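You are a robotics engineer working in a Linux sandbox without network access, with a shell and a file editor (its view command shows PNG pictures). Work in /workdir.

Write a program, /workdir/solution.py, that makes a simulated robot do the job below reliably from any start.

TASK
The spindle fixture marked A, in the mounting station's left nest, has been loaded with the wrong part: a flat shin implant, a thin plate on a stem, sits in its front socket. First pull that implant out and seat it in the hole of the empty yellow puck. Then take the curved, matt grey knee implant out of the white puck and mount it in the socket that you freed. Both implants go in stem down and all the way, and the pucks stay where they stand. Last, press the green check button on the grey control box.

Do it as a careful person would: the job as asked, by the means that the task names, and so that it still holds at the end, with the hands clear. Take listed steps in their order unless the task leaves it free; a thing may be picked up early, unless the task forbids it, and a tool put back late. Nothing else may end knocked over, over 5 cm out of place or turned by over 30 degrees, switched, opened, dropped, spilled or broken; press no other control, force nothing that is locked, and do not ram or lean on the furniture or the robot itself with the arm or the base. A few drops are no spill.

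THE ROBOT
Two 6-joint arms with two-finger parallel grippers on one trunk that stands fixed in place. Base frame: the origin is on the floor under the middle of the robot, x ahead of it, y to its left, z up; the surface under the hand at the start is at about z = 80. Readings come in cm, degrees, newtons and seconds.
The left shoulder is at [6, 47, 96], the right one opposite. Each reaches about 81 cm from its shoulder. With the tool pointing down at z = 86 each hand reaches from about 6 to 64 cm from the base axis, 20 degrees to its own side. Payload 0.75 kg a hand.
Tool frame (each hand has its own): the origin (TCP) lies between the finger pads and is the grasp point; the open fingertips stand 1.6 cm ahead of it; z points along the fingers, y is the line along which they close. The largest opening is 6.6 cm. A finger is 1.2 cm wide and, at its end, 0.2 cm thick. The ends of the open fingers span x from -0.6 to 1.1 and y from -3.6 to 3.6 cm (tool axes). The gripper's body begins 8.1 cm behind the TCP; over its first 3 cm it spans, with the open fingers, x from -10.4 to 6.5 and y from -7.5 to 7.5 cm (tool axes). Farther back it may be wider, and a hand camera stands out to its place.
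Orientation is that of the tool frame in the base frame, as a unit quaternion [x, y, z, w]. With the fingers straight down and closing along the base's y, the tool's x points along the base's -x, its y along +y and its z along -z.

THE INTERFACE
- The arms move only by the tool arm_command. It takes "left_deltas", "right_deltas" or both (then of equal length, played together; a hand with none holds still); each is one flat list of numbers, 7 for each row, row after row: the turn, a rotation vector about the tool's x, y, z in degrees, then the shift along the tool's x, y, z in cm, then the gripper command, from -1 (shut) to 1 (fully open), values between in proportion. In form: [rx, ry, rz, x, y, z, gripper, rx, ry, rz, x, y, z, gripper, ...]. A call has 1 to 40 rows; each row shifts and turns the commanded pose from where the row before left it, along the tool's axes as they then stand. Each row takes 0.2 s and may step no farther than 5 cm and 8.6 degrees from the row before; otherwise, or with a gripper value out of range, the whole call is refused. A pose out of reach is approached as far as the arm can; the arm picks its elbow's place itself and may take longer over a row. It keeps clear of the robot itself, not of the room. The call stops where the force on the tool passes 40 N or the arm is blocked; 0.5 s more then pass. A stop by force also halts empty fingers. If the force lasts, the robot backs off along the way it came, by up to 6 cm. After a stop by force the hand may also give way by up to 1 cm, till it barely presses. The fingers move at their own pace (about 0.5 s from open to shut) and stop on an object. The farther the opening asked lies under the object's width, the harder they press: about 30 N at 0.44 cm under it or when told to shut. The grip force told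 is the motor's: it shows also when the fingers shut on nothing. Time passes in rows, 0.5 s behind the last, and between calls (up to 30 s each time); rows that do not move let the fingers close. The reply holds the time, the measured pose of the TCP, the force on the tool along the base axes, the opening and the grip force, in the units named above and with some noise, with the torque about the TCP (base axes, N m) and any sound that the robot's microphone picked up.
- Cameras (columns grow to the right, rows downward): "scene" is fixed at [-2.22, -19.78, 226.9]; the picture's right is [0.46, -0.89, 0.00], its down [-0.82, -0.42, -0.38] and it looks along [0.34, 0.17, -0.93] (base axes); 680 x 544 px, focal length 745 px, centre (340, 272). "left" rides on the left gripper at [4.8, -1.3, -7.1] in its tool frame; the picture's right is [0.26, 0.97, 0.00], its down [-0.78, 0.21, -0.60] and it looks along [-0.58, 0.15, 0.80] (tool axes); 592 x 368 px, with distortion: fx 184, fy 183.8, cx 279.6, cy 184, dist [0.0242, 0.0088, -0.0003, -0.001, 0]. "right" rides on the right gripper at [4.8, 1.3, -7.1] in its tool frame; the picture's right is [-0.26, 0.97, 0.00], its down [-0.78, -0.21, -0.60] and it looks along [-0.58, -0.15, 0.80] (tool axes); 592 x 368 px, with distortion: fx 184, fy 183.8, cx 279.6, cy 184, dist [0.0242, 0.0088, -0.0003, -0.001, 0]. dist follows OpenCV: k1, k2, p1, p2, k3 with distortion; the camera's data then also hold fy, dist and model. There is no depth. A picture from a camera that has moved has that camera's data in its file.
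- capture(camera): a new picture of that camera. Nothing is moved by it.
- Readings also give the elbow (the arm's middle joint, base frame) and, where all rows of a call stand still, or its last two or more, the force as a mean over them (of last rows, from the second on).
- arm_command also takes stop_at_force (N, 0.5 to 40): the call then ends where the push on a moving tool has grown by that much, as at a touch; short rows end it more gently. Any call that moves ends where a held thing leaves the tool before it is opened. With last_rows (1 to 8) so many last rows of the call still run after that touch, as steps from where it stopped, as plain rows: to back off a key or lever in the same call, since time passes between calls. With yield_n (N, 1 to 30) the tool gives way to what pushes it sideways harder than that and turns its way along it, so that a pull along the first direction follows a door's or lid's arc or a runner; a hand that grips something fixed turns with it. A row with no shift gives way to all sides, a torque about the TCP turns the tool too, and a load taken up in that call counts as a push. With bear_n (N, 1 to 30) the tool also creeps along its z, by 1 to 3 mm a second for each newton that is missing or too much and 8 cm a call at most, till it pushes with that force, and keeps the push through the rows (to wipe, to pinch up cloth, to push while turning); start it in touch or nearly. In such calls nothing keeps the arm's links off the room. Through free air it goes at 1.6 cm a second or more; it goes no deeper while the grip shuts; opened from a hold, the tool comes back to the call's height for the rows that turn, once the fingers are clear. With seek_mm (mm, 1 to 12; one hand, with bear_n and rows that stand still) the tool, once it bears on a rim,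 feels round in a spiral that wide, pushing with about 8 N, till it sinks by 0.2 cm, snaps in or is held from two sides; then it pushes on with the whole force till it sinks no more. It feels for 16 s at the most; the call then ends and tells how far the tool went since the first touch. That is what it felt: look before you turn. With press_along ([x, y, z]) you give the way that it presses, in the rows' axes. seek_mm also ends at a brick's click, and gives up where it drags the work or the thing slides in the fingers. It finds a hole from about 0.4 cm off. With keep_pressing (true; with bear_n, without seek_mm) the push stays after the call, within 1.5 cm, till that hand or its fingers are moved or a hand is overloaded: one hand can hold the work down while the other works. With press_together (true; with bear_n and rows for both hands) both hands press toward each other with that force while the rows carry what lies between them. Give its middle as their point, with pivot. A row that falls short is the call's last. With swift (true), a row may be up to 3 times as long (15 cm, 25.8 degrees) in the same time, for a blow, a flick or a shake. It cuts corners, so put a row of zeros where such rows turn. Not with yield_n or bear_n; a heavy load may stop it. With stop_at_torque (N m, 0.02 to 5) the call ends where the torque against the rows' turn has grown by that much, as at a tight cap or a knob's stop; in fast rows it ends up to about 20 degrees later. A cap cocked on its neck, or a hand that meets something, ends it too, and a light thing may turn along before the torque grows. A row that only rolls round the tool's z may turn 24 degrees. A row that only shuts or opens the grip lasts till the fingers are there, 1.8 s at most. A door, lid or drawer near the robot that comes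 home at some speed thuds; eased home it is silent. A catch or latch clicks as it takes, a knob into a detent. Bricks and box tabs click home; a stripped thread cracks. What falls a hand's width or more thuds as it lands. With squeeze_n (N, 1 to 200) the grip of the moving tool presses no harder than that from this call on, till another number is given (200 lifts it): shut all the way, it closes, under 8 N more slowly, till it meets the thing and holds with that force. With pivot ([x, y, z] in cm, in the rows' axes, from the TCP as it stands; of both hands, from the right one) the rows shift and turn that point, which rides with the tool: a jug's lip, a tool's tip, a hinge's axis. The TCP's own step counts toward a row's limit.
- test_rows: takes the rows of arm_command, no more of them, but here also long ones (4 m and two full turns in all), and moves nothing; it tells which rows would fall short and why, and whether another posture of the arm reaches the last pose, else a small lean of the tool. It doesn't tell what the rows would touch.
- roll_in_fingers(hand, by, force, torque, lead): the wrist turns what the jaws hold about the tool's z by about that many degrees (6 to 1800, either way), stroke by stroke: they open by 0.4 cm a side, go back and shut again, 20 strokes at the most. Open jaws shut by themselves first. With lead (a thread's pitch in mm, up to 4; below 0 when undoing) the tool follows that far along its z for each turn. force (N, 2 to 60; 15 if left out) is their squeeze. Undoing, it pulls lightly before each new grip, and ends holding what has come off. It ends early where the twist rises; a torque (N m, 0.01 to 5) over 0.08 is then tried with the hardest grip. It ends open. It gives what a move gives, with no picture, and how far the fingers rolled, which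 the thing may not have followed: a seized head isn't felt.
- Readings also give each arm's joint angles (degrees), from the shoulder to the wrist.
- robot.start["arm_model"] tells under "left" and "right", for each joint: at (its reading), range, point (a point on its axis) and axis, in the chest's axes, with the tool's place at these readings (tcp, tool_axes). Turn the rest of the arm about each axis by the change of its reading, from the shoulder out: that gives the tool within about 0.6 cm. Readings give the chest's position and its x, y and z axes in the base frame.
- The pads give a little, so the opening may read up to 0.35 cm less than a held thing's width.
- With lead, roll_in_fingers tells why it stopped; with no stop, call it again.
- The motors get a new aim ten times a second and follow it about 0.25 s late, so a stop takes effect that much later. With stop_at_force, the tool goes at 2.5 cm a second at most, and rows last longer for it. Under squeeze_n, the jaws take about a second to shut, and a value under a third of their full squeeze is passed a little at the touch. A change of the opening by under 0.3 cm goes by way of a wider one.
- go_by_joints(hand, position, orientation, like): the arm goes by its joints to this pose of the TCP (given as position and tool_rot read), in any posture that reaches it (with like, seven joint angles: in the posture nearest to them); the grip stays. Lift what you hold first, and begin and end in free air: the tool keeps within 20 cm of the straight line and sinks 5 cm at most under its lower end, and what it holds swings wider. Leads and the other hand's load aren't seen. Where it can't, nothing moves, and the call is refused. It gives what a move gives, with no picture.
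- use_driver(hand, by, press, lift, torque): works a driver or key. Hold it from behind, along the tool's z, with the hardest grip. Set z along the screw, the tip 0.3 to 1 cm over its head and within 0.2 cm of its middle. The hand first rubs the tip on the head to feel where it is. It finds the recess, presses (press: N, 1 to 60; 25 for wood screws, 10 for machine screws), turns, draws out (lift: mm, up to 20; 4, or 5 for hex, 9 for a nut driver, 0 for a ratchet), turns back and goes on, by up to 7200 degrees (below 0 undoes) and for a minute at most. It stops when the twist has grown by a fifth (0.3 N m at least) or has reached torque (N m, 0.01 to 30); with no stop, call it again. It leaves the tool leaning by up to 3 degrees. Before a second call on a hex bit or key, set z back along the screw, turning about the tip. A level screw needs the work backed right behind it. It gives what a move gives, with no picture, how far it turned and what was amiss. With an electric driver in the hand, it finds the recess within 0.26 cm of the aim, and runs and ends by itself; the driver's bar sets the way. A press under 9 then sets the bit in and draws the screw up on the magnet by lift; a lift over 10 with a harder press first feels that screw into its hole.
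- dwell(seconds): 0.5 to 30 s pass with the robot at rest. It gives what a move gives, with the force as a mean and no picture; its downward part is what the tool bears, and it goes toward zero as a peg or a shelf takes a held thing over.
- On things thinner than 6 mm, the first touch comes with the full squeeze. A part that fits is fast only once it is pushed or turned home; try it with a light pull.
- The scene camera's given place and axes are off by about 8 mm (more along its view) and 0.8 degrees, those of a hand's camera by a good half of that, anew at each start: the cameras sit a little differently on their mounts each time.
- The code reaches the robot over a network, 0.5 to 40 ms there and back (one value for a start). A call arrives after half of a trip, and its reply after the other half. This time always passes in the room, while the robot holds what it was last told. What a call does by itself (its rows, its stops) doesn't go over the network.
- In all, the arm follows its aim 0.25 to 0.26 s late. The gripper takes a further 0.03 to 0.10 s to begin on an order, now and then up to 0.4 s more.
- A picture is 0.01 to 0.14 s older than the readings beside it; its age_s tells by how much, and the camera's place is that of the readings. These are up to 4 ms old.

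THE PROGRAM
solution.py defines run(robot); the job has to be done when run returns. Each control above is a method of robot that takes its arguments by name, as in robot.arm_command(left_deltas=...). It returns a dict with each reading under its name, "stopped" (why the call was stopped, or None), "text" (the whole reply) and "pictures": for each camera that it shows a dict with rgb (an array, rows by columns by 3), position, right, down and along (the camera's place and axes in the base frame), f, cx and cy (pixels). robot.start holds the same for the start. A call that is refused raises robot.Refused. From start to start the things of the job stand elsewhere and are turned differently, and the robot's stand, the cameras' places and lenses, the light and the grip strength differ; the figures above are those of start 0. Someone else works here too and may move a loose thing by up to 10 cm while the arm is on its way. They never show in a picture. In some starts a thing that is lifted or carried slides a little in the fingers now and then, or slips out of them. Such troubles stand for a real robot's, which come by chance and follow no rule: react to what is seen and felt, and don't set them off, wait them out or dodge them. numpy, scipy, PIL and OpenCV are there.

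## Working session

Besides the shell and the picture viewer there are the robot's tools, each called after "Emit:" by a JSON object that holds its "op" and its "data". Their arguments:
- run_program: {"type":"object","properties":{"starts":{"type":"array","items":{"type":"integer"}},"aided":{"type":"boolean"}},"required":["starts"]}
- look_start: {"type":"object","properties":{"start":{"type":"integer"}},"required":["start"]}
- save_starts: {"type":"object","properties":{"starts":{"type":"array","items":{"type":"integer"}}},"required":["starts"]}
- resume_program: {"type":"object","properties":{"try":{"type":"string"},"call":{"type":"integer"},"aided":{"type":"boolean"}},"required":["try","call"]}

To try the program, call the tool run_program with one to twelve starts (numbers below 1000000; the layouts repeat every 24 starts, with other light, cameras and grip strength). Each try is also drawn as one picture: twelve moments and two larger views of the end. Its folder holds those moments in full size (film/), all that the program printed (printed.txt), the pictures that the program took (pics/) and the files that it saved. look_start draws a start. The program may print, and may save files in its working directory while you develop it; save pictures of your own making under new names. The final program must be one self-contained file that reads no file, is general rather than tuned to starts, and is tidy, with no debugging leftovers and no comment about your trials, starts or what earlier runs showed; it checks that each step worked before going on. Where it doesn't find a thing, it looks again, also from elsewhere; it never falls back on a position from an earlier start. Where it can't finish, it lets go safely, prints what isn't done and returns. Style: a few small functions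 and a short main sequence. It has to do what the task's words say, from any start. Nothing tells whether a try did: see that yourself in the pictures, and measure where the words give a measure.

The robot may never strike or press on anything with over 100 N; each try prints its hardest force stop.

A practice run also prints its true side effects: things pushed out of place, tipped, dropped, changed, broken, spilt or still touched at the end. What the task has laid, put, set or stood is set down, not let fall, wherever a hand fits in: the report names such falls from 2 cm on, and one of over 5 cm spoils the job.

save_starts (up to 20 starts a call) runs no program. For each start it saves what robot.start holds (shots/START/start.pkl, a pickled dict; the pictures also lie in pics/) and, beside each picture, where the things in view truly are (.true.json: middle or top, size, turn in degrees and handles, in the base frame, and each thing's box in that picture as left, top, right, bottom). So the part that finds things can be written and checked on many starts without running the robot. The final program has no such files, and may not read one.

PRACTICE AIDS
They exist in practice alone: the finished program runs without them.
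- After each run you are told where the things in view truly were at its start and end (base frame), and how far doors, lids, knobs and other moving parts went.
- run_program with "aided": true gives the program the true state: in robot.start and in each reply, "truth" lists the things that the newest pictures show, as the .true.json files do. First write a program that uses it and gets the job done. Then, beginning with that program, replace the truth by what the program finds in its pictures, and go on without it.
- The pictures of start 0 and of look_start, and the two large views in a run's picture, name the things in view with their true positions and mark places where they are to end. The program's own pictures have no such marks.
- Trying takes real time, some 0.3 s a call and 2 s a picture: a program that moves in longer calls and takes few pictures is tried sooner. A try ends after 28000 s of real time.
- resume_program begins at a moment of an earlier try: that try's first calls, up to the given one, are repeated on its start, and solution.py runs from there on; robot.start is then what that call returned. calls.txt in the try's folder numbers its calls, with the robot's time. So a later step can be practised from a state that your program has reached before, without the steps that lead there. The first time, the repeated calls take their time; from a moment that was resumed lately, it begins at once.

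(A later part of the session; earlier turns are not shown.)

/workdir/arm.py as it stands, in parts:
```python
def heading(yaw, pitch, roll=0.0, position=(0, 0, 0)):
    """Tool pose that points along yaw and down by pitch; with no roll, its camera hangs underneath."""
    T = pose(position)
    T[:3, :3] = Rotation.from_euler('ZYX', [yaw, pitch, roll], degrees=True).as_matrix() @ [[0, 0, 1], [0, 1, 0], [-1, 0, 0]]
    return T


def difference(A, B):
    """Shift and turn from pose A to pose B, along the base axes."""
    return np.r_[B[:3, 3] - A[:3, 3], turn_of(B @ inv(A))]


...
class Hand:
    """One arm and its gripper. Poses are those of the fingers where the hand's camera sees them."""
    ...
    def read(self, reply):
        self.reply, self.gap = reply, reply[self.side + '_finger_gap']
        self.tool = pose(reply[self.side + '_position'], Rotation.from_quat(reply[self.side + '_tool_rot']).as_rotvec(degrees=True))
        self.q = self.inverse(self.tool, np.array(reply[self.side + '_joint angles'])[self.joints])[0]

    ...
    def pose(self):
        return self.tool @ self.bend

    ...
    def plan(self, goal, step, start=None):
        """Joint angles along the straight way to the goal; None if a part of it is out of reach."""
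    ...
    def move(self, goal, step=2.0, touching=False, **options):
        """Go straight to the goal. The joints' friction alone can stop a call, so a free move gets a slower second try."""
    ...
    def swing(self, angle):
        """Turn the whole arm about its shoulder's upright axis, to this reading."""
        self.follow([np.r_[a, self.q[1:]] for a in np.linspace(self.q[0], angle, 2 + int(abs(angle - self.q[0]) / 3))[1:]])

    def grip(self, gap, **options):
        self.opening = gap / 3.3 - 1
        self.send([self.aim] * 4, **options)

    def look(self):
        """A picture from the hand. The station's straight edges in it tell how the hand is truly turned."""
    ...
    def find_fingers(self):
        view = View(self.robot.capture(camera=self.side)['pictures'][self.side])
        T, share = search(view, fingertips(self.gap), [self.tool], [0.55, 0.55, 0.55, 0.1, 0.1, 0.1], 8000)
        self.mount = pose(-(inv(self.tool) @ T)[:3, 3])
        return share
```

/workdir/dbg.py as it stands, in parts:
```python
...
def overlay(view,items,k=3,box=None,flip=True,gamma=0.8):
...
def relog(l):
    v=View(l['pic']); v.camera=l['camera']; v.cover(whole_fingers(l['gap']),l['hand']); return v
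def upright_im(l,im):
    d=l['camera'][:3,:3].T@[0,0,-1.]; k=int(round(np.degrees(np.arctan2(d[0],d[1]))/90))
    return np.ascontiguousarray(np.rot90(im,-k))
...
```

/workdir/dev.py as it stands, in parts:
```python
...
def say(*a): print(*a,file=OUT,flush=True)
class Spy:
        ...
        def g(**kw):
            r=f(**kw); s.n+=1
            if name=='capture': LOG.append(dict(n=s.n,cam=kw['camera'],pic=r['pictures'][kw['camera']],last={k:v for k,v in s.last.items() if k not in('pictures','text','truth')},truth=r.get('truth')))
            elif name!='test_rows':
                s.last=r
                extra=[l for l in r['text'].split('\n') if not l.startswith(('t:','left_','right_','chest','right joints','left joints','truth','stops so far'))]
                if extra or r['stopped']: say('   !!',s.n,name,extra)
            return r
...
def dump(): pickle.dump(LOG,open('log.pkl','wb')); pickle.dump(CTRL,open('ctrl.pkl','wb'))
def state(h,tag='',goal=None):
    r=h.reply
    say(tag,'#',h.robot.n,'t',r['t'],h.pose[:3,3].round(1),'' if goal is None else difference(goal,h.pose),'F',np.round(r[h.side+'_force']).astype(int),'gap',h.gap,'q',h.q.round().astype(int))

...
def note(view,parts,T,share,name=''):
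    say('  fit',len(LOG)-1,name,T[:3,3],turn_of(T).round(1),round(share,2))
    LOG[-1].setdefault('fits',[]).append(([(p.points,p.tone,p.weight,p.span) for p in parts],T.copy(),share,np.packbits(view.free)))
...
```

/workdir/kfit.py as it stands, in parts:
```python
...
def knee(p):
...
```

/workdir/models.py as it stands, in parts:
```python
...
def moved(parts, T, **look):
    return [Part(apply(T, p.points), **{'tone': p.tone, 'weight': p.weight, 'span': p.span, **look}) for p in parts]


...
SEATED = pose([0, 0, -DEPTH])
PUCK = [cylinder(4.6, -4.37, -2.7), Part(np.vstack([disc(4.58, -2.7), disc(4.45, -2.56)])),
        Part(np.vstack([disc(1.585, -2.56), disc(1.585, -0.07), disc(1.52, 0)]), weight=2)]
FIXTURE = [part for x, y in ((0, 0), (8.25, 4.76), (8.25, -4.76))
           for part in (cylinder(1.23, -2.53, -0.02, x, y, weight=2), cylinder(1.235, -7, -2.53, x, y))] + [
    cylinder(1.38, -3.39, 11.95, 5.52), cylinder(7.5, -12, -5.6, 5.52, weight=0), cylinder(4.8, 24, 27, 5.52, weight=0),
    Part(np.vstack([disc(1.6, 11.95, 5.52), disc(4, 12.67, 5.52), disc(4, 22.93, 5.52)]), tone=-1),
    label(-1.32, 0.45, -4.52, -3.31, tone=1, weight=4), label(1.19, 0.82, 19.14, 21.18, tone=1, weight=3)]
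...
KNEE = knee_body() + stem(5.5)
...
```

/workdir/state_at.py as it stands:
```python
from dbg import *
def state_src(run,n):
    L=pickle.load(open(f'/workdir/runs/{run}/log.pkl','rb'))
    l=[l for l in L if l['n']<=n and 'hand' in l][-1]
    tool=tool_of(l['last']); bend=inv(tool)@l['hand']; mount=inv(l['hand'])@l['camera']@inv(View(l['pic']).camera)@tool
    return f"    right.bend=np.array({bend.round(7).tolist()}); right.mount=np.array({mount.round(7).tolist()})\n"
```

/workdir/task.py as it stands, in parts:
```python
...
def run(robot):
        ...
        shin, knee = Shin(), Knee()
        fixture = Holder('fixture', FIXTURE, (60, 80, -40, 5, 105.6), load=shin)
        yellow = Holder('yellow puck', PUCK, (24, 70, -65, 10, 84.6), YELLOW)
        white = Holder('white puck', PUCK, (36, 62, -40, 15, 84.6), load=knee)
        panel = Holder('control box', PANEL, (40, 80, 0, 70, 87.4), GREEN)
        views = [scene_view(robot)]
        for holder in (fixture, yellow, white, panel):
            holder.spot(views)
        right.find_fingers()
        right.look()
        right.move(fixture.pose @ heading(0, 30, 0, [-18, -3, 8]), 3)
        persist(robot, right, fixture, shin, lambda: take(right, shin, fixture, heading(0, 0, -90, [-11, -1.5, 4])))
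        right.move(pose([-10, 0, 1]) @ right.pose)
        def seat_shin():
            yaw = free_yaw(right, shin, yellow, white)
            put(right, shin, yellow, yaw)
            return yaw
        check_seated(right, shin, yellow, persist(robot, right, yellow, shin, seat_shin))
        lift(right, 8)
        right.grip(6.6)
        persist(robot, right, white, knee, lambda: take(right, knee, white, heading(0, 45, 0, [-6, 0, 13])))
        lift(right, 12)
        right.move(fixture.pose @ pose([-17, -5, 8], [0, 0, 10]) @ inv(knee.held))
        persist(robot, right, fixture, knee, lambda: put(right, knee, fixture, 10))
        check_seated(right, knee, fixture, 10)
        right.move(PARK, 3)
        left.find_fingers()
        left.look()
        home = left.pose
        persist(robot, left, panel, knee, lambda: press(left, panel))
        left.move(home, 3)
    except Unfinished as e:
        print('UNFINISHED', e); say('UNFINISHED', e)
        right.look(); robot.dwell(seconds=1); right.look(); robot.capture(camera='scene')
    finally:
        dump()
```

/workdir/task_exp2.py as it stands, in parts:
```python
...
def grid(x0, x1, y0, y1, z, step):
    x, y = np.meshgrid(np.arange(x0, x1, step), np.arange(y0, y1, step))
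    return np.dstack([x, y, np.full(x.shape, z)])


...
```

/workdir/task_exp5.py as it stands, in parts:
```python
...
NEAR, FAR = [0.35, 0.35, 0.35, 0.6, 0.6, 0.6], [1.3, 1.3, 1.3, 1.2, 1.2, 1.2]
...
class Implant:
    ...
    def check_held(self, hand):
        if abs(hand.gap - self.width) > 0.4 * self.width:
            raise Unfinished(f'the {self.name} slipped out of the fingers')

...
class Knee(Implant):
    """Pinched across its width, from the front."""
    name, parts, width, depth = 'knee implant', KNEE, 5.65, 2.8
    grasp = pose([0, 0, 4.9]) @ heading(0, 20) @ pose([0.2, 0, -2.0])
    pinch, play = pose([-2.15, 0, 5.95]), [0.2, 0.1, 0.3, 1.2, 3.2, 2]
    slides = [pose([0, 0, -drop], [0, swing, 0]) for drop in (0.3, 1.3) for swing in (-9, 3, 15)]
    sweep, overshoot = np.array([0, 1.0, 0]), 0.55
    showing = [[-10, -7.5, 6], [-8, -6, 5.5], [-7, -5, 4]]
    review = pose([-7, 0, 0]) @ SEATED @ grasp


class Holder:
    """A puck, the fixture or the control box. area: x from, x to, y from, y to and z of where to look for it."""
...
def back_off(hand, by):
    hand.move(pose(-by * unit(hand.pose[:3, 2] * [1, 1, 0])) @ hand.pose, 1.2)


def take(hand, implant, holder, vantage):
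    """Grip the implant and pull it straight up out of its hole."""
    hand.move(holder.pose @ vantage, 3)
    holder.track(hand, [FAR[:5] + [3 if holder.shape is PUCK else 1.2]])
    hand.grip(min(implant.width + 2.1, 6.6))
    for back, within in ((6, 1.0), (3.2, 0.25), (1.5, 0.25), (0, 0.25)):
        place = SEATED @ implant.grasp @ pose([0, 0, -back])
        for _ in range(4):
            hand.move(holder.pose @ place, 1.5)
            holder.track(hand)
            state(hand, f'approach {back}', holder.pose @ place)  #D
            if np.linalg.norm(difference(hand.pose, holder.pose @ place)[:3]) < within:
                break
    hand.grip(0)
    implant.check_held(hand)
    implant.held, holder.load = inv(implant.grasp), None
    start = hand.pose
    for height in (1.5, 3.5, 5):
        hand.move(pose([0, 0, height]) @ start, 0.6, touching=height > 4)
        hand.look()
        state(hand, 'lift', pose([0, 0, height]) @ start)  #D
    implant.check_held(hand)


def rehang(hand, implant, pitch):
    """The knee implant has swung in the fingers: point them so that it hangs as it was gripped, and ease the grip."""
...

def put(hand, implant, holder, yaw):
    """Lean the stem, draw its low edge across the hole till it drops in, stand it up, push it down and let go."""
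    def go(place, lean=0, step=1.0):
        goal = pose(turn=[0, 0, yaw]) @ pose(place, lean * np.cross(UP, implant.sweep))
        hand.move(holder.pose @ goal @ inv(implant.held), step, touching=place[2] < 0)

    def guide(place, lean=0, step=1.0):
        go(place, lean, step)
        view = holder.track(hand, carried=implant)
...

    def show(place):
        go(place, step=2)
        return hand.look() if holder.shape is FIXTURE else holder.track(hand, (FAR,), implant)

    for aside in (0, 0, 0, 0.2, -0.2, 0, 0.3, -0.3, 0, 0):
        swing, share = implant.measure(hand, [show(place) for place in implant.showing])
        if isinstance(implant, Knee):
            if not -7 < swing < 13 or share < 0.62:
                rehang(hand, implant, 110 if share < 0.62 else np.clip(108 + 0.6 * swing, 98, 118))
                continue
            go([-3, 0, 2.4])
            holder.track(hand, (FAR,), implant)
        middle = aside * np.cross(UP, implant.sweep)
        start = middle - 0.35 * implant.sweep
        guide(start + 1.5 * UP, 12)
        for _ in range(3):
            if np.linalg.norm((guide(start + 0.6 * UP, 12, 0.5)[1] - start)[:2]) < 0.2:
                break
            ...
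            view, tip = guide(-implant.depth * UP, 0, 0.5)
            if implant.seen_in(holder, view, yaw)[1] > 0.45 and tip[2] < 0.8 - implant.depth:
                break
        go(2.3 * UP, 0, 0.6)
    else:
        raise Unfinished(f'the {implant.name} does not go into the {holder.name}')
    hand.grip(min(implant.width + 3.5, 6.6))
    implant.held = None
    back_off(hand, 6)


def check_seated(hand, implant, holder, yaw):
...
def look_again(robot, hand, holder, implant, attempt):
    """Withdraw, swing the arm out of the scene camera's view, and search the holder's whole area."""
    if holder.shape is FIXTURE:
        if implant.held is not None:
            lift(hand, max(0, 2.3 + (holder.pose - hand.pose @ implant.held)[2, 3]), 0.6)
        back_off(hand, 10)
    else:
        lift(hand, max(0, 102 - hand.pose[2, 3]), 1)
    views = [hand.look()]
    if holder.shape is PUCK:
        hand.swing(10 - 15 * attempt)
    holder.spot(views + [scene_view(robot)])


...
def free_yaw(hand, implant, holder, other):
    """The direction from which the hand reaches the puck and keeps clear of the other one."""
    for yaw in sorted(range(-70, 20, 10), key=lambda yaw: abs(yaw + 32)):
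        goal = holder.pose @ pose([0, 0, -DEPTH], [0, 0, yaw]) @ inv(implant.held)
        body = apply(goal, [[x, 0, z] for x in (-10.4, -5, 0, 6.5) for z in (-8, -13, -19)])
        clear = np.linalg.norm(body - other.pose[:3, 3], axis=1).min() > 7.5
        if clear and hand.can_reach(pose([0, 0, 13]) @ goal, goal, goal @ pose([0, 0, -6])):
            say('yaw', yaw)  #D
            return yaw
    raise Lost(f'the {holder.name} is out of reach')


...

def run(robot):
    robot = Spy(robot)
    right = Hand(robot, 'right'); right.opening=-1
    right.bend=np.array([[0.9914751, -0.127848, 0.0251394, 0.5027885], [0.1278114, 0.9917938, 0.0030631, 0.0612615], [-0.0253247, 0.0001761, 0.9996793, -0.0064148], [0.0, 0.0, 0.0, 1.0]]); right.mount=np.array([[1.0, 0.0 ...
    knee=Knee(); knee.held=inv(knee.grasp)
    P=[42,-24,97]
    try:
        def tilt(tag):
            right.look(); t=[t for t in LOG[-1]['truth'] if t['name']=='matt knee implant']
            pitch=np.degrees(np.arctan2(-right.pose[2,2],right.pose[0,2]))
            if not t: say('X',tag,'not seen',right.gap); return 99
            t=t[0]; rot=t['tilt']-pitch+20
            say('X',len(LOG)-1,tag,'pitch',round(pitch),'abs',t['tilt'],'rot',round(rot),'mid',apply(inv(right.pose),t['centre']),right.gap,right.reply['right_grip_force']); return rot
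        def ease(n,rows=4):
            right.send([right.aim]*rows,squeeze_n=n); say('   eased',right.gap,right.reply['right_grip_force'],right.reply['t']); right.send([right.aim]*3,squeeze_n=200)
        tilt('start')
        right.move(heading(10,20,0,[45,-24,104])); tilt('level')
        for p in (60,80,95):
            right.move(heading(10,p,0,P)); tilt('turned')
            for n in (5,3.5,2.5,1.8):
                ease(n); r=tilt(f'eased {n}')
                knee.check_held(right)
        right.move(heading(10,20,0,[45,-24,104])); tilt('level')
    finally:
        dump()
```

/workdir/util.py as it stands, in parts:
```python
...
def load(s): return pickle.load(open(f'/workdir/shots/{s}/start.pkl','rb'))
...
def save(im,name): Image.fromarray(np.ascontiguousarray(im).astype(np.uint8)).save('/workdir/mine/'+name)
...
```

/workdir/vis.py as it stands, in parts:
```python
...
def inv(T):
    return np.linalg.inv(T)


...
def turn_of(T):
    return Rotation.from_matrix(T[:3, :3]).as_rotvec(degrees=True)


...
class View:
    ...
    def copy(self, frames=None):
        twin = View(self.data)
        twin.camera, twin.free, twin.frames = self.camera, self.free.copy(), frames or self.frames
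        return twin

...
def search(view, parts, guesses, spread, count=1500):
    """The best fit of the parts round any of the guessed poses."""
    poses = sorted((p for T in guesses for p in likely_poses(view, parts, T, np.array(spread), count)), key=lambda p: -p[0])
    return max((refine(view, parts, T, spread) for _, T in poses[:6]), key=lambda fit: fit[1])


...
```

```bash
cd /workdir && cat > wide.py <<'E'
from dbg import *
import time,sys
exec(open('arm.py').read())
grasp = pose([0, 0, 4.9]) @ heading(0, 20) @ pose([0.2, 0, -2.0])
pinch, play = pose([-2.15, 0, 5.95]), [0.3, 0.1, 0.3, 1.2, 3.2, 2]
slides=[pose([0,0,-d1],[0,s,0])@pose([0,0,-d2]) for d1,d2 in ((0.3,0),(1.3,0),(0,1.3)) for s in range(-21,90,12)]
ims=[]
for run,idx in (('027_start24',(29,32,50)),('025_start14',(32,38,53)),('025_start13',(None,)),('027_start14',(31,))):
    L=pickle.load(open(f'/workdir/runs/{run}/log.pkl','rb'))
    for i in idx:
        if i is None: i=[k for k,l in enumerate(L) if 'hand' in l and 5<l['gap']<6][3]
        views=[relog(l) for l in L[i:i+3]]; l=L[i+2]
        stack=views[-1].copy([v.rgb for v in views]); g=l['hand']@inv(grasp)@pinch
        t0=time.time()
        T,share=search(stack,moved(KNEE,inv(pinch)),[g@s for s in slides],play,3000)
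        tr=[t for t in l['truth'] if t['name']=='matt knee implant'][0]
        print(run,i,(inv(g)@T)[:3,3],turn_of(inv(g)@T),round(share,2),'abs',np.degrees(np.arccos(T[2,2])).round(),tr['tilt'],round(time.time()-t0,1))
        ims.append(upright_im(l,overlay(views[-1],[(KNEE,T@inv(pinch))],1.3,(480,480),flip=False)))
save(grid(ims,4),'a.png')
E
python wide.py
```

```text
027_start24 29 [ 0.65 -0.05 -0.54] [-1.9  60.16  1.46] 0.58 abs 61.0 66 3.3
027_start24 32 [ 0.8  -0.04 -0.5 ] [-1.73 56.1   0.56] 0.71 abs 56.0 60 2.7
027_start24 50 [ 1.   -0.04 -0.42] [-1.32 48.48  0.3 ] 0.8 abs 49.0 51 2.8
025_start14 32 [ 0.27 -0.03  0.34] [ 1.26 44.51  1.9 ] 0.68 abs 45.0 44 2.7
025_start14 38 [0.25 0.02 0.41] [ 2.37 47.79  1.91] 0.64 abs 48.0 47 2.8
025_start14 53 [-0.39  0.28 -0.25] [ 2.77 45.99  2.39] 0.52 abs 47.0 56 2.8
025_start13 28 [-0.3   0.08 -1.43] [ 0.68 -0.22 -0.59] 0.79 abs 1.0 1 2.8
027_start14 31 [ 0.33 -0.01  0.06] [0.4  1.69 0.46] 0.85 abs 3.0 1 2.9
```

View /workdir/mine/a.png

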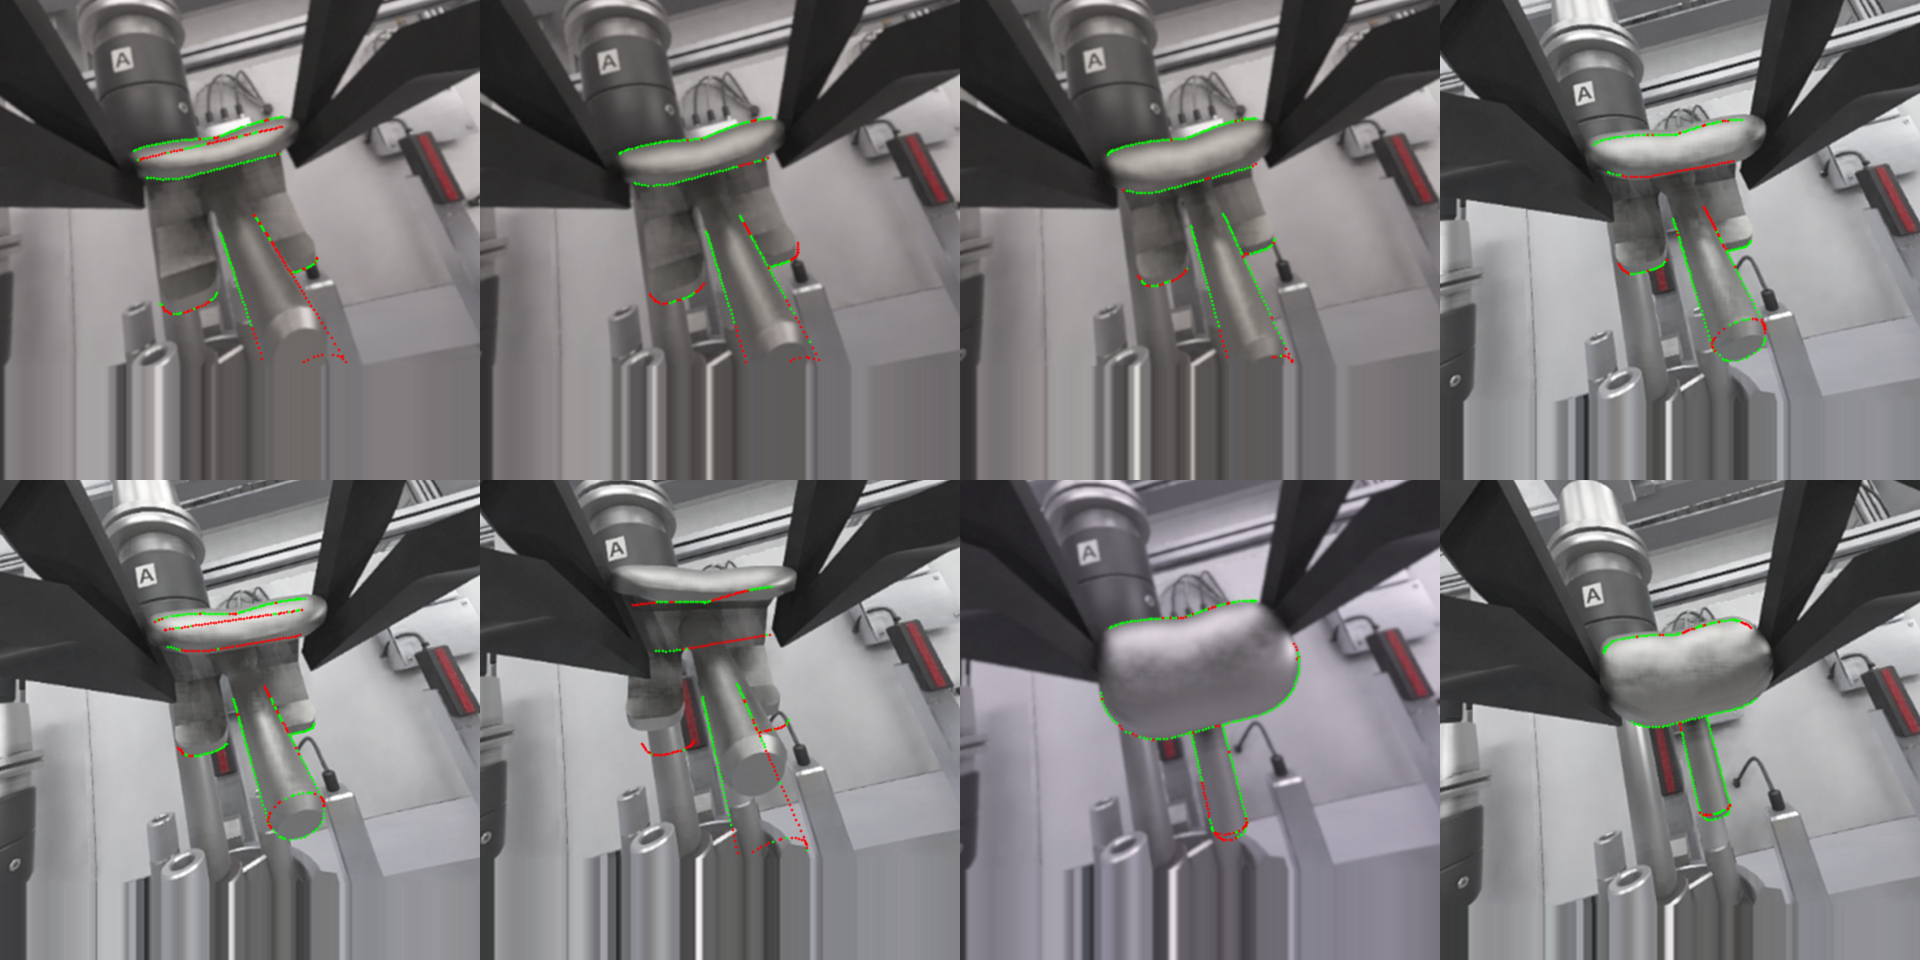

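```bash
cd /workdir && cat > t29.py <<'E'
from dbg import *
exec(open('arm.py').read())
CTRL=[]
class R: start=load(0)
r=Hand(R,'right'); l=Hand(R,'left')
grasp = pose([0, 0, 4.9]) @ heading(0, 20) @ pose([0.2, 0, -2.0]); pinch=pose([-2.15, 0, 5.95])
def reach(h,goals,q):
    out=[]
    for g in goals:
        p=h.plan(g,3,q)
        if p is None: out.append('--'); break
        q=p[-1]; out.append(str(q.round().astype(int))+f'm{np.abs(np.array(p)[:,4]).min():.0f}')
    return ' '.join(out)
show=pose([69.5,-19,105.6],[0,0,10])@pose([-7,-5,4])@grasp
q0=r.plan(show,3,r.plan(pose([45,-20,110])@heading(10,20),3,r.q)[-1])[-1]; print(q0)
for P,yaw in (((40,0,103),90),((42,-3,103),75),((38,0,108),90)):
  print(P,yaw)
  for s in (-25,20,45,66,85):
    held=inv(grasp)@pinch@pose(turn=[0,s,0])@inv(pinch)
    K=pose(P,[0,0,yaw])@pose(turn=[0,s/2,0])
    a=K@inv(held); b=K@grasp
    S=pose([0.5,0,1.6])@heading(180,0)
    print(' s',s,'R',reach(r,[a,a@pose([0,0,-7]),b@pose([0,0,-6]),b,show],q0))
    print('        L',reach(l,[K@S@pose([0,0,-10]),K@S,K@S@pose([0,0,-8]),l.pose],l.q))
E
python t29.py
```

```text
[ 26.22  10.7   84.12 -44.66  21.92  48.15]
(40, 0, 103) 90
 s -25 R [ 38  15  84  56  53 -76]m15 [ 32   8  87  55  61 -76]m55 [  28   11  105   96   61 -115]m58 [  35   17   98   98   55 -115]m55 [ 26  11  84 -45  22  48]m6
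        L [  27   11  106   90   60 -113]m52 [  39   21   94   95   50 -113]m50 [  30   13  104   91   58 -113]m52 [  0 -19  91   0 109   0]m49
 s 20 R [  38   18   92   93   51 -108]m7 [  30   11  101   91   59 -109]m53 [ 35  11  84  57  58 -76]m56 [ 40  18  80  58  52 -75]m52 [ 26  11  84 -45  22  48]m14
        L [  26   23  113  116   80 -142]m50 [  38   28  100  123   68 -138]m68 [  29   24  111  118   78 -141]m71 [  0 -19  91   0 109   0]m47
 s 45 R [  39   23   94  112   57 -124]m3 [  31   16  105  110   65 -126]m60 [ 40  17  67  38  67 -56]m54 [ 44  23  66  38  61 -56]m61 [ 26  11  84 -45  22  48]m19
        L [  28   34  112  125   94 -150]m48 [  39   35   99  133   81 -145]m81 [  31   34  110  127   91 -149]m85 [  0 -19  91   0 109   0]m46
 s 66 R [ 41  28  93 -55 -64  46]m1 [ 34  23 105 -58 -73  43]m67 [  44   26   46 -154  -81  136]m52 [  47   30   49 -155  -74  136]m74 --
        L [  31   43  107  132  105 -154]m47 [  40   40   96  140   91 -148]m91 [  33   42  105  134  102 -153]m95 [  0 -19  91   0 109   0]m44
 s 85 R --
        L [  35   51  100  139  113 -155]m45 [  42   46   92  146  100 -150]m100 [  36   50   99  140  111 -154]m104 [  0 -19  91   0 109   0]m43
(42, -3, 103) 75
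 s -25 R [ 39   8  94  53  39 -67]m15 [ 33  -2  99  51  46 -67]m41 [  30    1  118  108   48 -123]m42 [  36    9  109  112   42 -124]m42 [ 26  11  84 -45  22  48]m4
        L [  26   29   77   81   76 -103]m64 [  37   36   69   83   66 -101]m66 [  29   30   76   81   74 -103]m68 [  0 -19  91   0 109   0]m62
 s 20 R [  38   11  103  105   38 -116]m5 [  31    1  113  101   44 -115]m40 [ 35   2  96  54  43 -67]m40 [ 40  11  90  54  38 -67]m38 [ 26  11  84 -45  22  48]m15
        L [  25   39   85  104   87 -124]m60 [  36   42   75  109   76 -121]m76 [  28   39   83  105   85 -124]m79 [  0 -19  91   0 109   0]m59
 s 45 R [ 39  16 104 -53 -47  43]m1 [ 33   8 117 -56 -55  43]m50 [  40    9   78 -149  -56  135]m39 [  43   16   76 -149  -50  136]m50 --
        L [  27   47   84  115   96 -132]m58 [  37   47   75  121   84 -127]m84 [  29   46   82  116   94 -131]m88 [  0 -19  91   0 109   0]m57
 s 66 R --
        L [  30   54   80  124  103 -135]m56 [  39   52   72  130   91 -131]m91 [  32   53   79  125  101 -134]m95 [  0 -19  91   0 109   0]m55
 s 85 R --
        L [  33   61   74  132  109 -135]m54 [  41   57   68  138   97 -132]m97 [  35   60   74  133  107 -135]m101 [  0 -19  91   0 109   0]m53
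(38, 0, 108) 90
 s -25 R [ 40  11  80  51  56 -67]m17 [ 33   4  82  51  65 -68]m59 [  30    4  103   92   60 -106]m58 [  37   11   97   94   52 -106]m52 [ 26  11  84 -45  22  48]m8
        L [  29    4  104   86   59 -104]m54 [  41   15   93   89   48 -103]m48 [  31    6  102   87   57 -104]m51 [  0 -19  91   0 109   0]m51
 s 20 R [ 40  13  90  88  49 -99]m9 [  32    5   99   87   57 -100]m52 [ 36   7  79  53  61 -67]m56 [ 42  14  76  52  55 -66]m55 [ 26  11  84 -45  22  48]m16
        L [  28   14  116  116   76 -136]m51 [  40   21  101  122   64 -133]m64 [  30   15  113  118   74 -135]m67 [  0 -19  91   0 109   0]m48
 s 45 R [  41   16   93  109   53 -117]m5 [  33    9  104  107   61 -119]m56 [ 41  15  59  35  73 -49]m54 [ 45  20  59  34  66 -49]m66 [ 26  11  84 -45  22  48]m20
        L [  30   24  116  127   90 -146]m49 [  41   26  102  134   76 -142]m76 [  32   24  114  128   87 -146]m80 [  0 -19  91   0 109   0]m46
 s 66 R [  43   21   94  124   60 -129]m1 [  35   15  106  121   69 -132]m63 [ 46  29  31  25  92 -37]m52 [ 49  30  39  24  82 -39]m82 [ 26  11  84 -45  22  48]m21
        L [  33   33  113  134  102 -152]m47 [  42   32  100  141   87 -147]m87 [  35   33  111  136   99 -151]m91 [  0 -19  91   0 109   0]m45
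 s 85 R --
        L [  36   42  108  140  111 -154]m44 [  44   37   97  148   96 -149]m96 [  38   40  106  142  108 -153]m100 [  0 -19  91   0 109   0]m42
```

```bash
cd /workdir && cat >> t29.py <<'E'
print('=======')
for P,yaw in (((38,-4,102),90),((36,-4,103),90),((36,-6,103),95)):
  print(P,yaw)
  W=heading(45,55,0,[42,-15,106])
  for s in (-25,20,45,66,85):
    held=inv(grasp)@pinch@pose(turn=[0,s,0])@inv(pinch)
    K=pose(P,[0,0,yaw])@pose(turn=[0,s/2,0])
    a=K@inv(held); b=K@grasp
    S=pose([0.5,0,1.5])@heading(180,15)
    print(' s',s,'R',reach(r,[W,a,a@pose([0,0,-7]),b@pose([0,0,-6]),b,W,show],q0))
    print('        L',reach(l,[K@S@pose([0,0,-10]),K@S,K@S@pose([0,0,-8]),l.pose],l.q))
E
python t29.py | sed -n '/=======/,$p'
```

```text
=======
(38, -4, 102) 90
 s -25 R [41  2 95  3 49 -6]m23 [ 36   8  96  60  53 -83]m43 [ 28   1  98  58  62 -82]m56 [  24    6  114   95   66 -120]m60 [  32   11  108  100   58 -120]m58 [41  2 95  3 49 -6]m34 [ 26  11  84 -45  22  48]m22
        L [ 37  10  94  65  51 -86]m50 [ 46  23  83  67  42 -84]m42 [ 39  12  92  66  49 -85]m44 [  0 -19  91   0 109   0]m48
 s 20 R [41  2 95  3 49 -6]m23 [  35   12  103   96   54 -114]m34 [  26    5  111   92   62 -114]m57 [ 31   4  96  60  58 -82]m58 [ 38  10  93  62  51 -82]m51 [41  2 95  3 49 -6]m42 [ 26  11  84 -45  22  48]m22
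        L [  33   15  110  106   61 -128]m45 [  43   26   95  111   51 -126]m51 [  35   17  108  107   59 -128]m53 [  0 -19  91   0 109   0]m43
 s 45 R [41  2 95  3 49 -6]m23 [  37   17  105  114   61 -129]m31 [  28   11  114  109   69 -130]m64 [ 37   8  81  41  64 -62]m56 [ 42  14  81  41  57 -62]m57 [41  2 95  3 49 -6]m47 [ 26  11  84 -45  22  48]m22
        L [  32   23  114  120   74 -143]m44 [  43   30   97  126   63 -140]m63 [  35   24  111  121   72 -143]m66 [  0 -19  91   0 109   0]m41
 s 66 R [41  2 95  3 49 -6]m23 [  38   22  105  126   70 -138]m27 [  30   19  115  121   78 -140]m73 [ 42  15  66  28  74 -50]m54 [ 45  19  69  27  67 -50]m67 [41  2 95  3 49 -6]m49 [ 26  11  84 -45  22  48]m22
        L [  34   32  112  127   87 -151]m43 [  44   35   97  134   74 -146]m74 [  36   33  110  129   84 -150]m77 [  0 -19  91   0 109   0]m40
 s 85 R [41  2 95  3 49 -6]m23 [  41   28  102  134   78 -144]m25 [  33   27  113  129   88 -147]m81 [ 46  24  48  19  88 -41]m52 [ 48  26  55  18  78 -42]m78 [41  2 95  3 49 -6]m49 [ 26  11  84 -45  22  48]m22
        L [  36   41  108  133   98 -155]m42 [  45   41   95  141   83 -150]m83 [  38   41  106  135   95 -154]m87 [  0 -19  91   0 109   0]m40
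(36, -4, 103) 90
 s -25 R [41  2 95  3 49 -6]m23 [ 37   5  98  59  52 -81]m43 [ 29  -2 100  57  61 -80]m55 [  25    2  117   96   64 -119]m59 [  34    8  111  100   57 -120]m57 [41  2 95  3 49 -6]m34 [ 26  11  84 -45  22  48]m22
        L [ 39   7  96  65  50 -84]m49 [ 48  20  86  66  41 -83]m41 [ 41   9  95  65  48 -84]m43 [  0 -19  91   0 109   0]m47
 s 20 R [41  2 95  3 49 -6]m23 [  37    8  106   96   52 -114]m34 [  28    1  113   92   61 -113]m55 [ 33   0  98  59  57 -80]m57 [ 39   7  95  61  50 -80]m50 [41  2 95  3 49 -6]m42 [ 26  11  84 -45  22  48]m22
        L [  34   11  114  107   59 -128]m44 [  45   22   98  112   49 -127]m49 [  37   13  111  108   57 -128]m52 [  0 -19  91   0 109   0]m42
 s 45 R [41  2 95  3 49 -6]m23 [  38   13  108  115   60 -129]m30 [  29    7  118  110   68 -130]m62 [ 39   5  83  40  64 -60]m55 [ 44  11  83  40  56 -60]m56 [41  2 95  3 49 -6]m48 [ 26  11  84 -45  22  48]m22
        L [  34   20  117  121   74 -144]m43 [  45   27  101  127   62 -141]m62 [  37   21  114  123   71 -143]m65 [  0 -19  91   0 109   0]m41
 s 66 R [41  2 95  3 49 -6]m23 [  40   19  108  127   68 -139]m27 [  32   15  118  122   77 -141]m71 [ 44  12  68  27  74 -48]m53 [ 47  16  71  27  66 -48]m66 [41  2 95  3 49 -6]m49 [ 26  11  84 -45  22  48]m22
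        L [  35   29  116  129   87 -152]m42 [  46   32  101  136   73 -148]m73 [  38   29  114  131   84 -151]m77 [  0 -19  91   0 109   0]m40
 s 85 R [41  2 95  3 49 -6]m23 [  43   25  106  136   77 -145]m25 [  35   23  117  131   87 -148]m81 [ 48  21  51  18  87 -40]m51 [ 50  23  58  18  78 -40]m78 [41  2 95  3 49 -6]m49 [ 26  11  84 -45  22  48]m22
        L [  38   38  113  135   98 -157]m41 [  47   38   99  142   83 -151]m83 [  40   37  110  137   95 -156]m87 [  0 -19  91   0 109   0]m39
(36, -6, 103) 95
 s -25 R [41  2 95  3 49 -6]m23 [ 33   5  98  60  59 -86]m45 [ 25   0  97  58  69 -85]m62 [  21    5  114   91   73 -117]m68 [  30    9  110   95   65 -118]m65 [41  2 95  3 49 -6]m37 [ 26  11  84 -45  22  48]m22
        L [ 44   6  97  63  41 -78]m41 [ 51  21  84  63  34 -76]m34 [ 45   9  95  63  39 -78]m35 [  0 -19  91   0 109   0]m39
 s 20 R [41  2 95  3 49 -6]m23 [  33    9  106   92   60 -113]m37 [  23    3  110   88   70 -112]m63 [ 29   2  96  61  65 -85]m65 [ 36   7  95  62  57 -85]m57 [41  2 95  3 49 -6]m44 [ 26  11  84 -45  22  48]m22
        L [  39   10  116  115   52 -133]m36 [  49   23   98  120   42 -131]m42 [  42   12  113  117   50 -133]m45 [  0 -19  91   0 109   0]m33
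 s 45 R [41  2 95  3 49 -6]m23 [  35   14  108  109   67 -126]m33 [  25    9  115  103   75 -126]m69 [ 35   5  83  43  70 -67]m63 [ 40  10  84  43  62 -68]m62 [41  2 95  3 49 -6]m48 [ 26  11  84 -45  22  48]m22
        L [  39   19  119  130   68 -149]m35 [  49   27  100  135   56 -146]m56 [  42   20  116  132   66 -149]m60 [  0 -19  91   0 109   0]m32
 s 66 R [41  2 95  3 49 -6]m23 [  37   19  108  120   74 -135]m31 [  27   16  116  115   83 -137]m77 [ 41  11  69  30  78 -55]m61 [ 44  15  73  30  69 -56]m69 [41  2 95  3 49 -6]m49 [ 26  11  84 -45  22  48]m22
        L [  40   28  118  138   83 -157]m33 [  49   33  100  143   69 -153]m69 [  43   29  115  139   80 -156]m73 [  0 -19  91   0 109   0]m31
 s 85 R [41  2 95  3 49 -6]m23 [  39   25  107  129   82 -141]m28 [  31   24  115  124   91 -144]m85 [ 45  19  54  21  89 -47]m59 [ 48  20  62  20  79 -48]m79 [41  2 95  3 49 -6]m49 [ 26  11  84 -45  22  48]m22
        L [  42   37  114  143   95 -161]m32 [  50   38   97  149   79 -156]m79 [  44   37  111  145   92 -160]m84 [  0 -19  91   0 109   0]m30
```

```bash
cd /workdir && python - <<'E'
s=open('task.py').read()
def rep(a,b):
    global s
    assert s.count(a)==1,(s.count(a),a)
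    s=s.replace(a,b)
rep('''    pinch, play = pose([-2.15, 0, 5.95]), [0.2, 0.1, 0.3, 1.2, 3.2, 2]
    slides = [pose([0, 0, -drop], [0, swing, 0]) for drop in (0.3, 1.3) for swing in (-9, 3, 15)]
''','''    stem_grasp = pose([0.5, 0, 1.5]) @ heading(180, 15)
    pinch, play = pose([-2.15, 0, 5.95]), [0.3, 0.1, 0.3, 1.2, 3.2, 2]
    slides = [pose([0, 0, -before], [0, swing, 0]) @ pose([0, 0, -after])
              for before, after in ((0.3, 0), (1.3, 0), (0, 1.3)) for swing in range(-21, 90, 12)]
''')
a=s.index('def take('); b=s.index('def put(')
s=s[:a]+'''def close_in(hand, holder, place):
    """Go to this place at the holder along the fingers, and look again after each step."""
    for back, within in ((6, 1.0), (3.2, 0.25), (1.5, 0.25), (0, 0.25)):
        goal = place @ pose([0, 0, -back])
        for _ in range(4):
            hand.move(holder.pose @ goal, 1.5)
            holder.track(hand)
            state(hand, f'approach {back}', holder.pose @ goal)  #D
            if np.linalg.norm(difference(hand.pose, holder.pose @ goal)[:3]) < within:
                break


def take(hand, implant, holder, vantage):
    """Grip the implant and pull it straight up out of its hole."""
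    hand.move(holder.pose @ vantage, 3)
    holder.track(hand, [FAR[:5] + [3 if holder.shape is PUCK else 1.2]])
    hand.grip(min(implant.width + 2.1, 6.6))
    close_in(hand, holder, SEATED @ implant.grasp)
    hand.grip(0)
    implant.check_held(hand)
    implant.held, holder.load = inv(implant.grasp), None
    start = hand.pose
    for height in (1.5, 3.5, 5):
        hand.move(pose([0, 0, height]) @ start, 0.6, touching=height > 4)
        hand.look()
        state(hand, 'lift', pose([0, 0, height]) @ start)  #D
    implant.check_held(hand)


class Handed:
    """The knee implant while the other hand holds it."""

    def __init__(self, place):
        self.pose = place

    def track(self, hand):
        view = hand.look()
        T, share = search(view, KNEE, [self.pose], [0.8, 0.8, 0.8, 2, 3, 2], 12000)
        note(view, KNEE, T, share, 'handed')  #D
        if share > 0.4:
            self.pose = T


def regrip(hand, helper, knee, swing):
    """The knee implant has swung in the fingers: the helper holds it by the stem while the hand grips it anew."""
    say('REGRIP', swing)  #D
    before, home, between = hand.pose, helper.pose, heading(45, 55, 0, [42, -15, 106])
    for goal in (between, pose([37, -4, 103], [0, 0, 90]) @ pose(turn=[0, swing / 2, 0]) @ inv(knee.held)):
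        hand.move(goal, 3)
        hand.look()
    place = hand.pose @ knee.held
    seen = Handed(place)
    helper.move(place @ knee.stem_grasp @ pose([0, 0, -10]), 3)
    seen.track(helper)
    close_in(helper, seen, knee.stem_grasp)
    helper.grip(0)
    state(helper, 'stem gripped')  #D
    if abs(helper.gap - 1.1) < 0.25:
        hand.grip(6.6)
        hand.move(hand.pose @ pose([0, 0, -7]), 1.2)
        close_in(hand, Handed(place), knee.grasp)
        hand.grip(0)
        knee.check_held(hand)
        knee.held = inv(knee.grasp)
    helper.grip(6.6)
    helper.move(helper.pose @ pose([0, 0, -8]), 1.5)
    helper.move(home, 3)
    hand.move(between, 3)
    hand.move(before, 3)
    hand.look()


'''+s[b:]
rep('def put(hand, implant, holder, yaw):','def put(hand, implant, holder, yaw, helper=None):')
rep('''            if not -7 < swing < 13 or share < 0.62:
                rehang(hand, implant, 110 if share < 0.62 else np.clip(108 + 0.6 * swing, 98, 118))
''','''            if not -7 < swing < 13:
                regrip(hand, helper, implant, swing)
''')
rep('put(right, knee, fixture, 10))','put(right, knee, fixture, 10, left))')
rep('''        left.find_fingers()
        left.look()
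        home''','''        home''')
rep('''        right.find_fingers()
        right.look()
''','''        for hand in (right, left):
            hand.find_fingers()
            hand.look()
''')
rep('    back_off(hand, 6)\n','    back_off(hand, 4.3)\n')
rep('goal @ pose([0, 0, -6])):','goal @ pose([0, 0, -4.3])):')
rep('hand.swing(10 - 15 * attempt)','hand.swing((10, -15, 35)[attempt])')
open('task.py','w').write(s)
from state_at import *
head=s[:s.index('def run(robot):')]
body='''def run(robot):
    robot = Spy(robot)
    right = Hand(robot, 'right'); right.opening=-1; left=Hand(robot,'left')
'''+state_src('027_start24',75)+'''    knee=Knee(); knee.held=inv(knee.grasp)
    fixture = Holder('fixture', FIXTURE, (60, 80, -40, 5, 105.6))
    try:
        left.find_fingers(); left.look()
        fixture.pose=pose([68.6,-17.2,105.5])
        put(right,knee,fixture,10,left)
        check_seated(right, knee, fixture, 10)
    except Unfinished as e:
        print('UNFINISHED', e); say('UNFINISHED', e)
        right.look(); left.look()
    finally:
        dump()
'''
open('task_exp5.py','w').write(head+body)
E
grep "fit.*fixture" runs/027_start24/dev.txt | tail -2; cat vis.py models.py arm.py dev.py task_exp5.py > solution.py
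```

```text
  fit 6 fixture [ 68.66 -17.57 105.24] [0.1 0.1 0.1] 0.71
  fit 7 fixture [ 68.71 -17.46 105.35] [-0.  -0.1  0.2] 0.69
```

Emit:
{"op": "resume_program", "data": {"try": "027_start24", "call": 75, "aided": true}}

```text
start 24: the program ran to its end; ended at 225 s after 83 calls; force stops 0; side effects: none; picture: runs/030_start24/film.png
truly, at the start (base frame, cm): flat shin implant middle [69.4, -19.0, 105.6], turned -90.0 degrees; yellow puck socket top [42.9, -35.6, 82.0], turned 23.0 degrees; matt knee implant middle [44.0, -11.0, 85.9], turned -90.0 degrees; fixture A socket 1 top [69.5, -19.0, 103.0], turned -90.0 degrees; check button middle [61.7, 35.0, 86.8], slid to -0.0 (shut 0.0, open 0.5); carrier puck middle [42.9, -35.6, 82.3], turned 23.0 degrees; emergency stop button middle [62.7, 52.8, 88.7], slid to 0.0 (shut 0.0, open 0.9); nest selector switch middle [62.0, 46.5, 87.1], turned to -40.0 degrees (shut -40.0, open 40.0); turn button middle [61.7, 40.5, 86.8], slid to -0.0 (shut 0.0, open 0.5)
truly, at the end (base frame, cm): matt knee implant middle [69.4, -19.0, 106.9], turned -81.0 degrees; fixture A socket 1 top [69.5, -19.0, 103.0], turned -90.0 degrees; check button middle [61.7, 35.0, 86.8], slid to -0.0 (shut 0.0, open 0.5); spindle fixture middle [75.0, -19.0, 119.0], turned -90.0 degrees; left turning nest middle [75.0, -19.0, 95.9], turned to -0.0 degrees (shut 0.0, open 360.0); catch tray middle [60.5, -20.0, 80.7], turned -90.0 degrees; carrier puck middle [44.0, -11.0, 82.3], turned -90.0 degrees; right turning nest middle [75.0, -51.0, 95.9], turned to 0.0 degrees (shut 0.0, open 360.0); carrier puck middle [43.0, -36.0, 82.3], turned 23.0 degrees; spindle fixture middle [86.5, 11.0, 101.0],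 turned -70.0 degrees; catch tray middle [60.5, -52.0, 80.7], turned -90.0 degrees; nest selector switch middle [62.0, 46.5, 87.1], turned to -40.0 degrees (shut -40.0, open 40.0); emergency stop button middle [62.7, 52.8, 88.7], slid to 0.0 (shut 0.0, open 0.9); turn button middle [61.7, 40.5, 86.8], slid to -0.0 (shut 0.0, open 0.5); middle table drawer middle [47.0, -24.3, 66.5], slid to 0.0 (shut 0.0, open 38.0); socket tray middle [66.5, 14.0, 81.7], turned -90.0 degrees
truly, parts that move: check button slides from 0 (shut) to 5 (open) mm: -0 at the start, -0 to -0 on the way, -0 at the end; emergency stop button slides from 0 (shut) to 9 (open) mm: 0 at the start, 0 to 0 on the way, 0 at the end; nest selector switch turns from -40 (shut) to 40 (open) degrees: -40 at the start, -40 to -40 on the way, -40 at the end; turn button slides from 0 (shut) to 5 (open) mm: -0 at the start, -0 to -0 on the way, -0 at the end; left turning nest turns from 0 (shut) to 360 (open) degrees: -0 at the start, -0 to -0 on the way, -0 at the end; right turning nest turns from 0 (shut) to 360 (open) degrees: 0 at the start, 0 to 0 on the way, 0 at the end; hold-down plate slides from 0 (shut) to 80 (open) mm: -0 at the start, -0 to -0 on the way, -0 at the end; middle table drawer slides from 0 (shut) to 380 (open) mm: 0 at the start, 0 to 0 on the way, 0 at the end
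```

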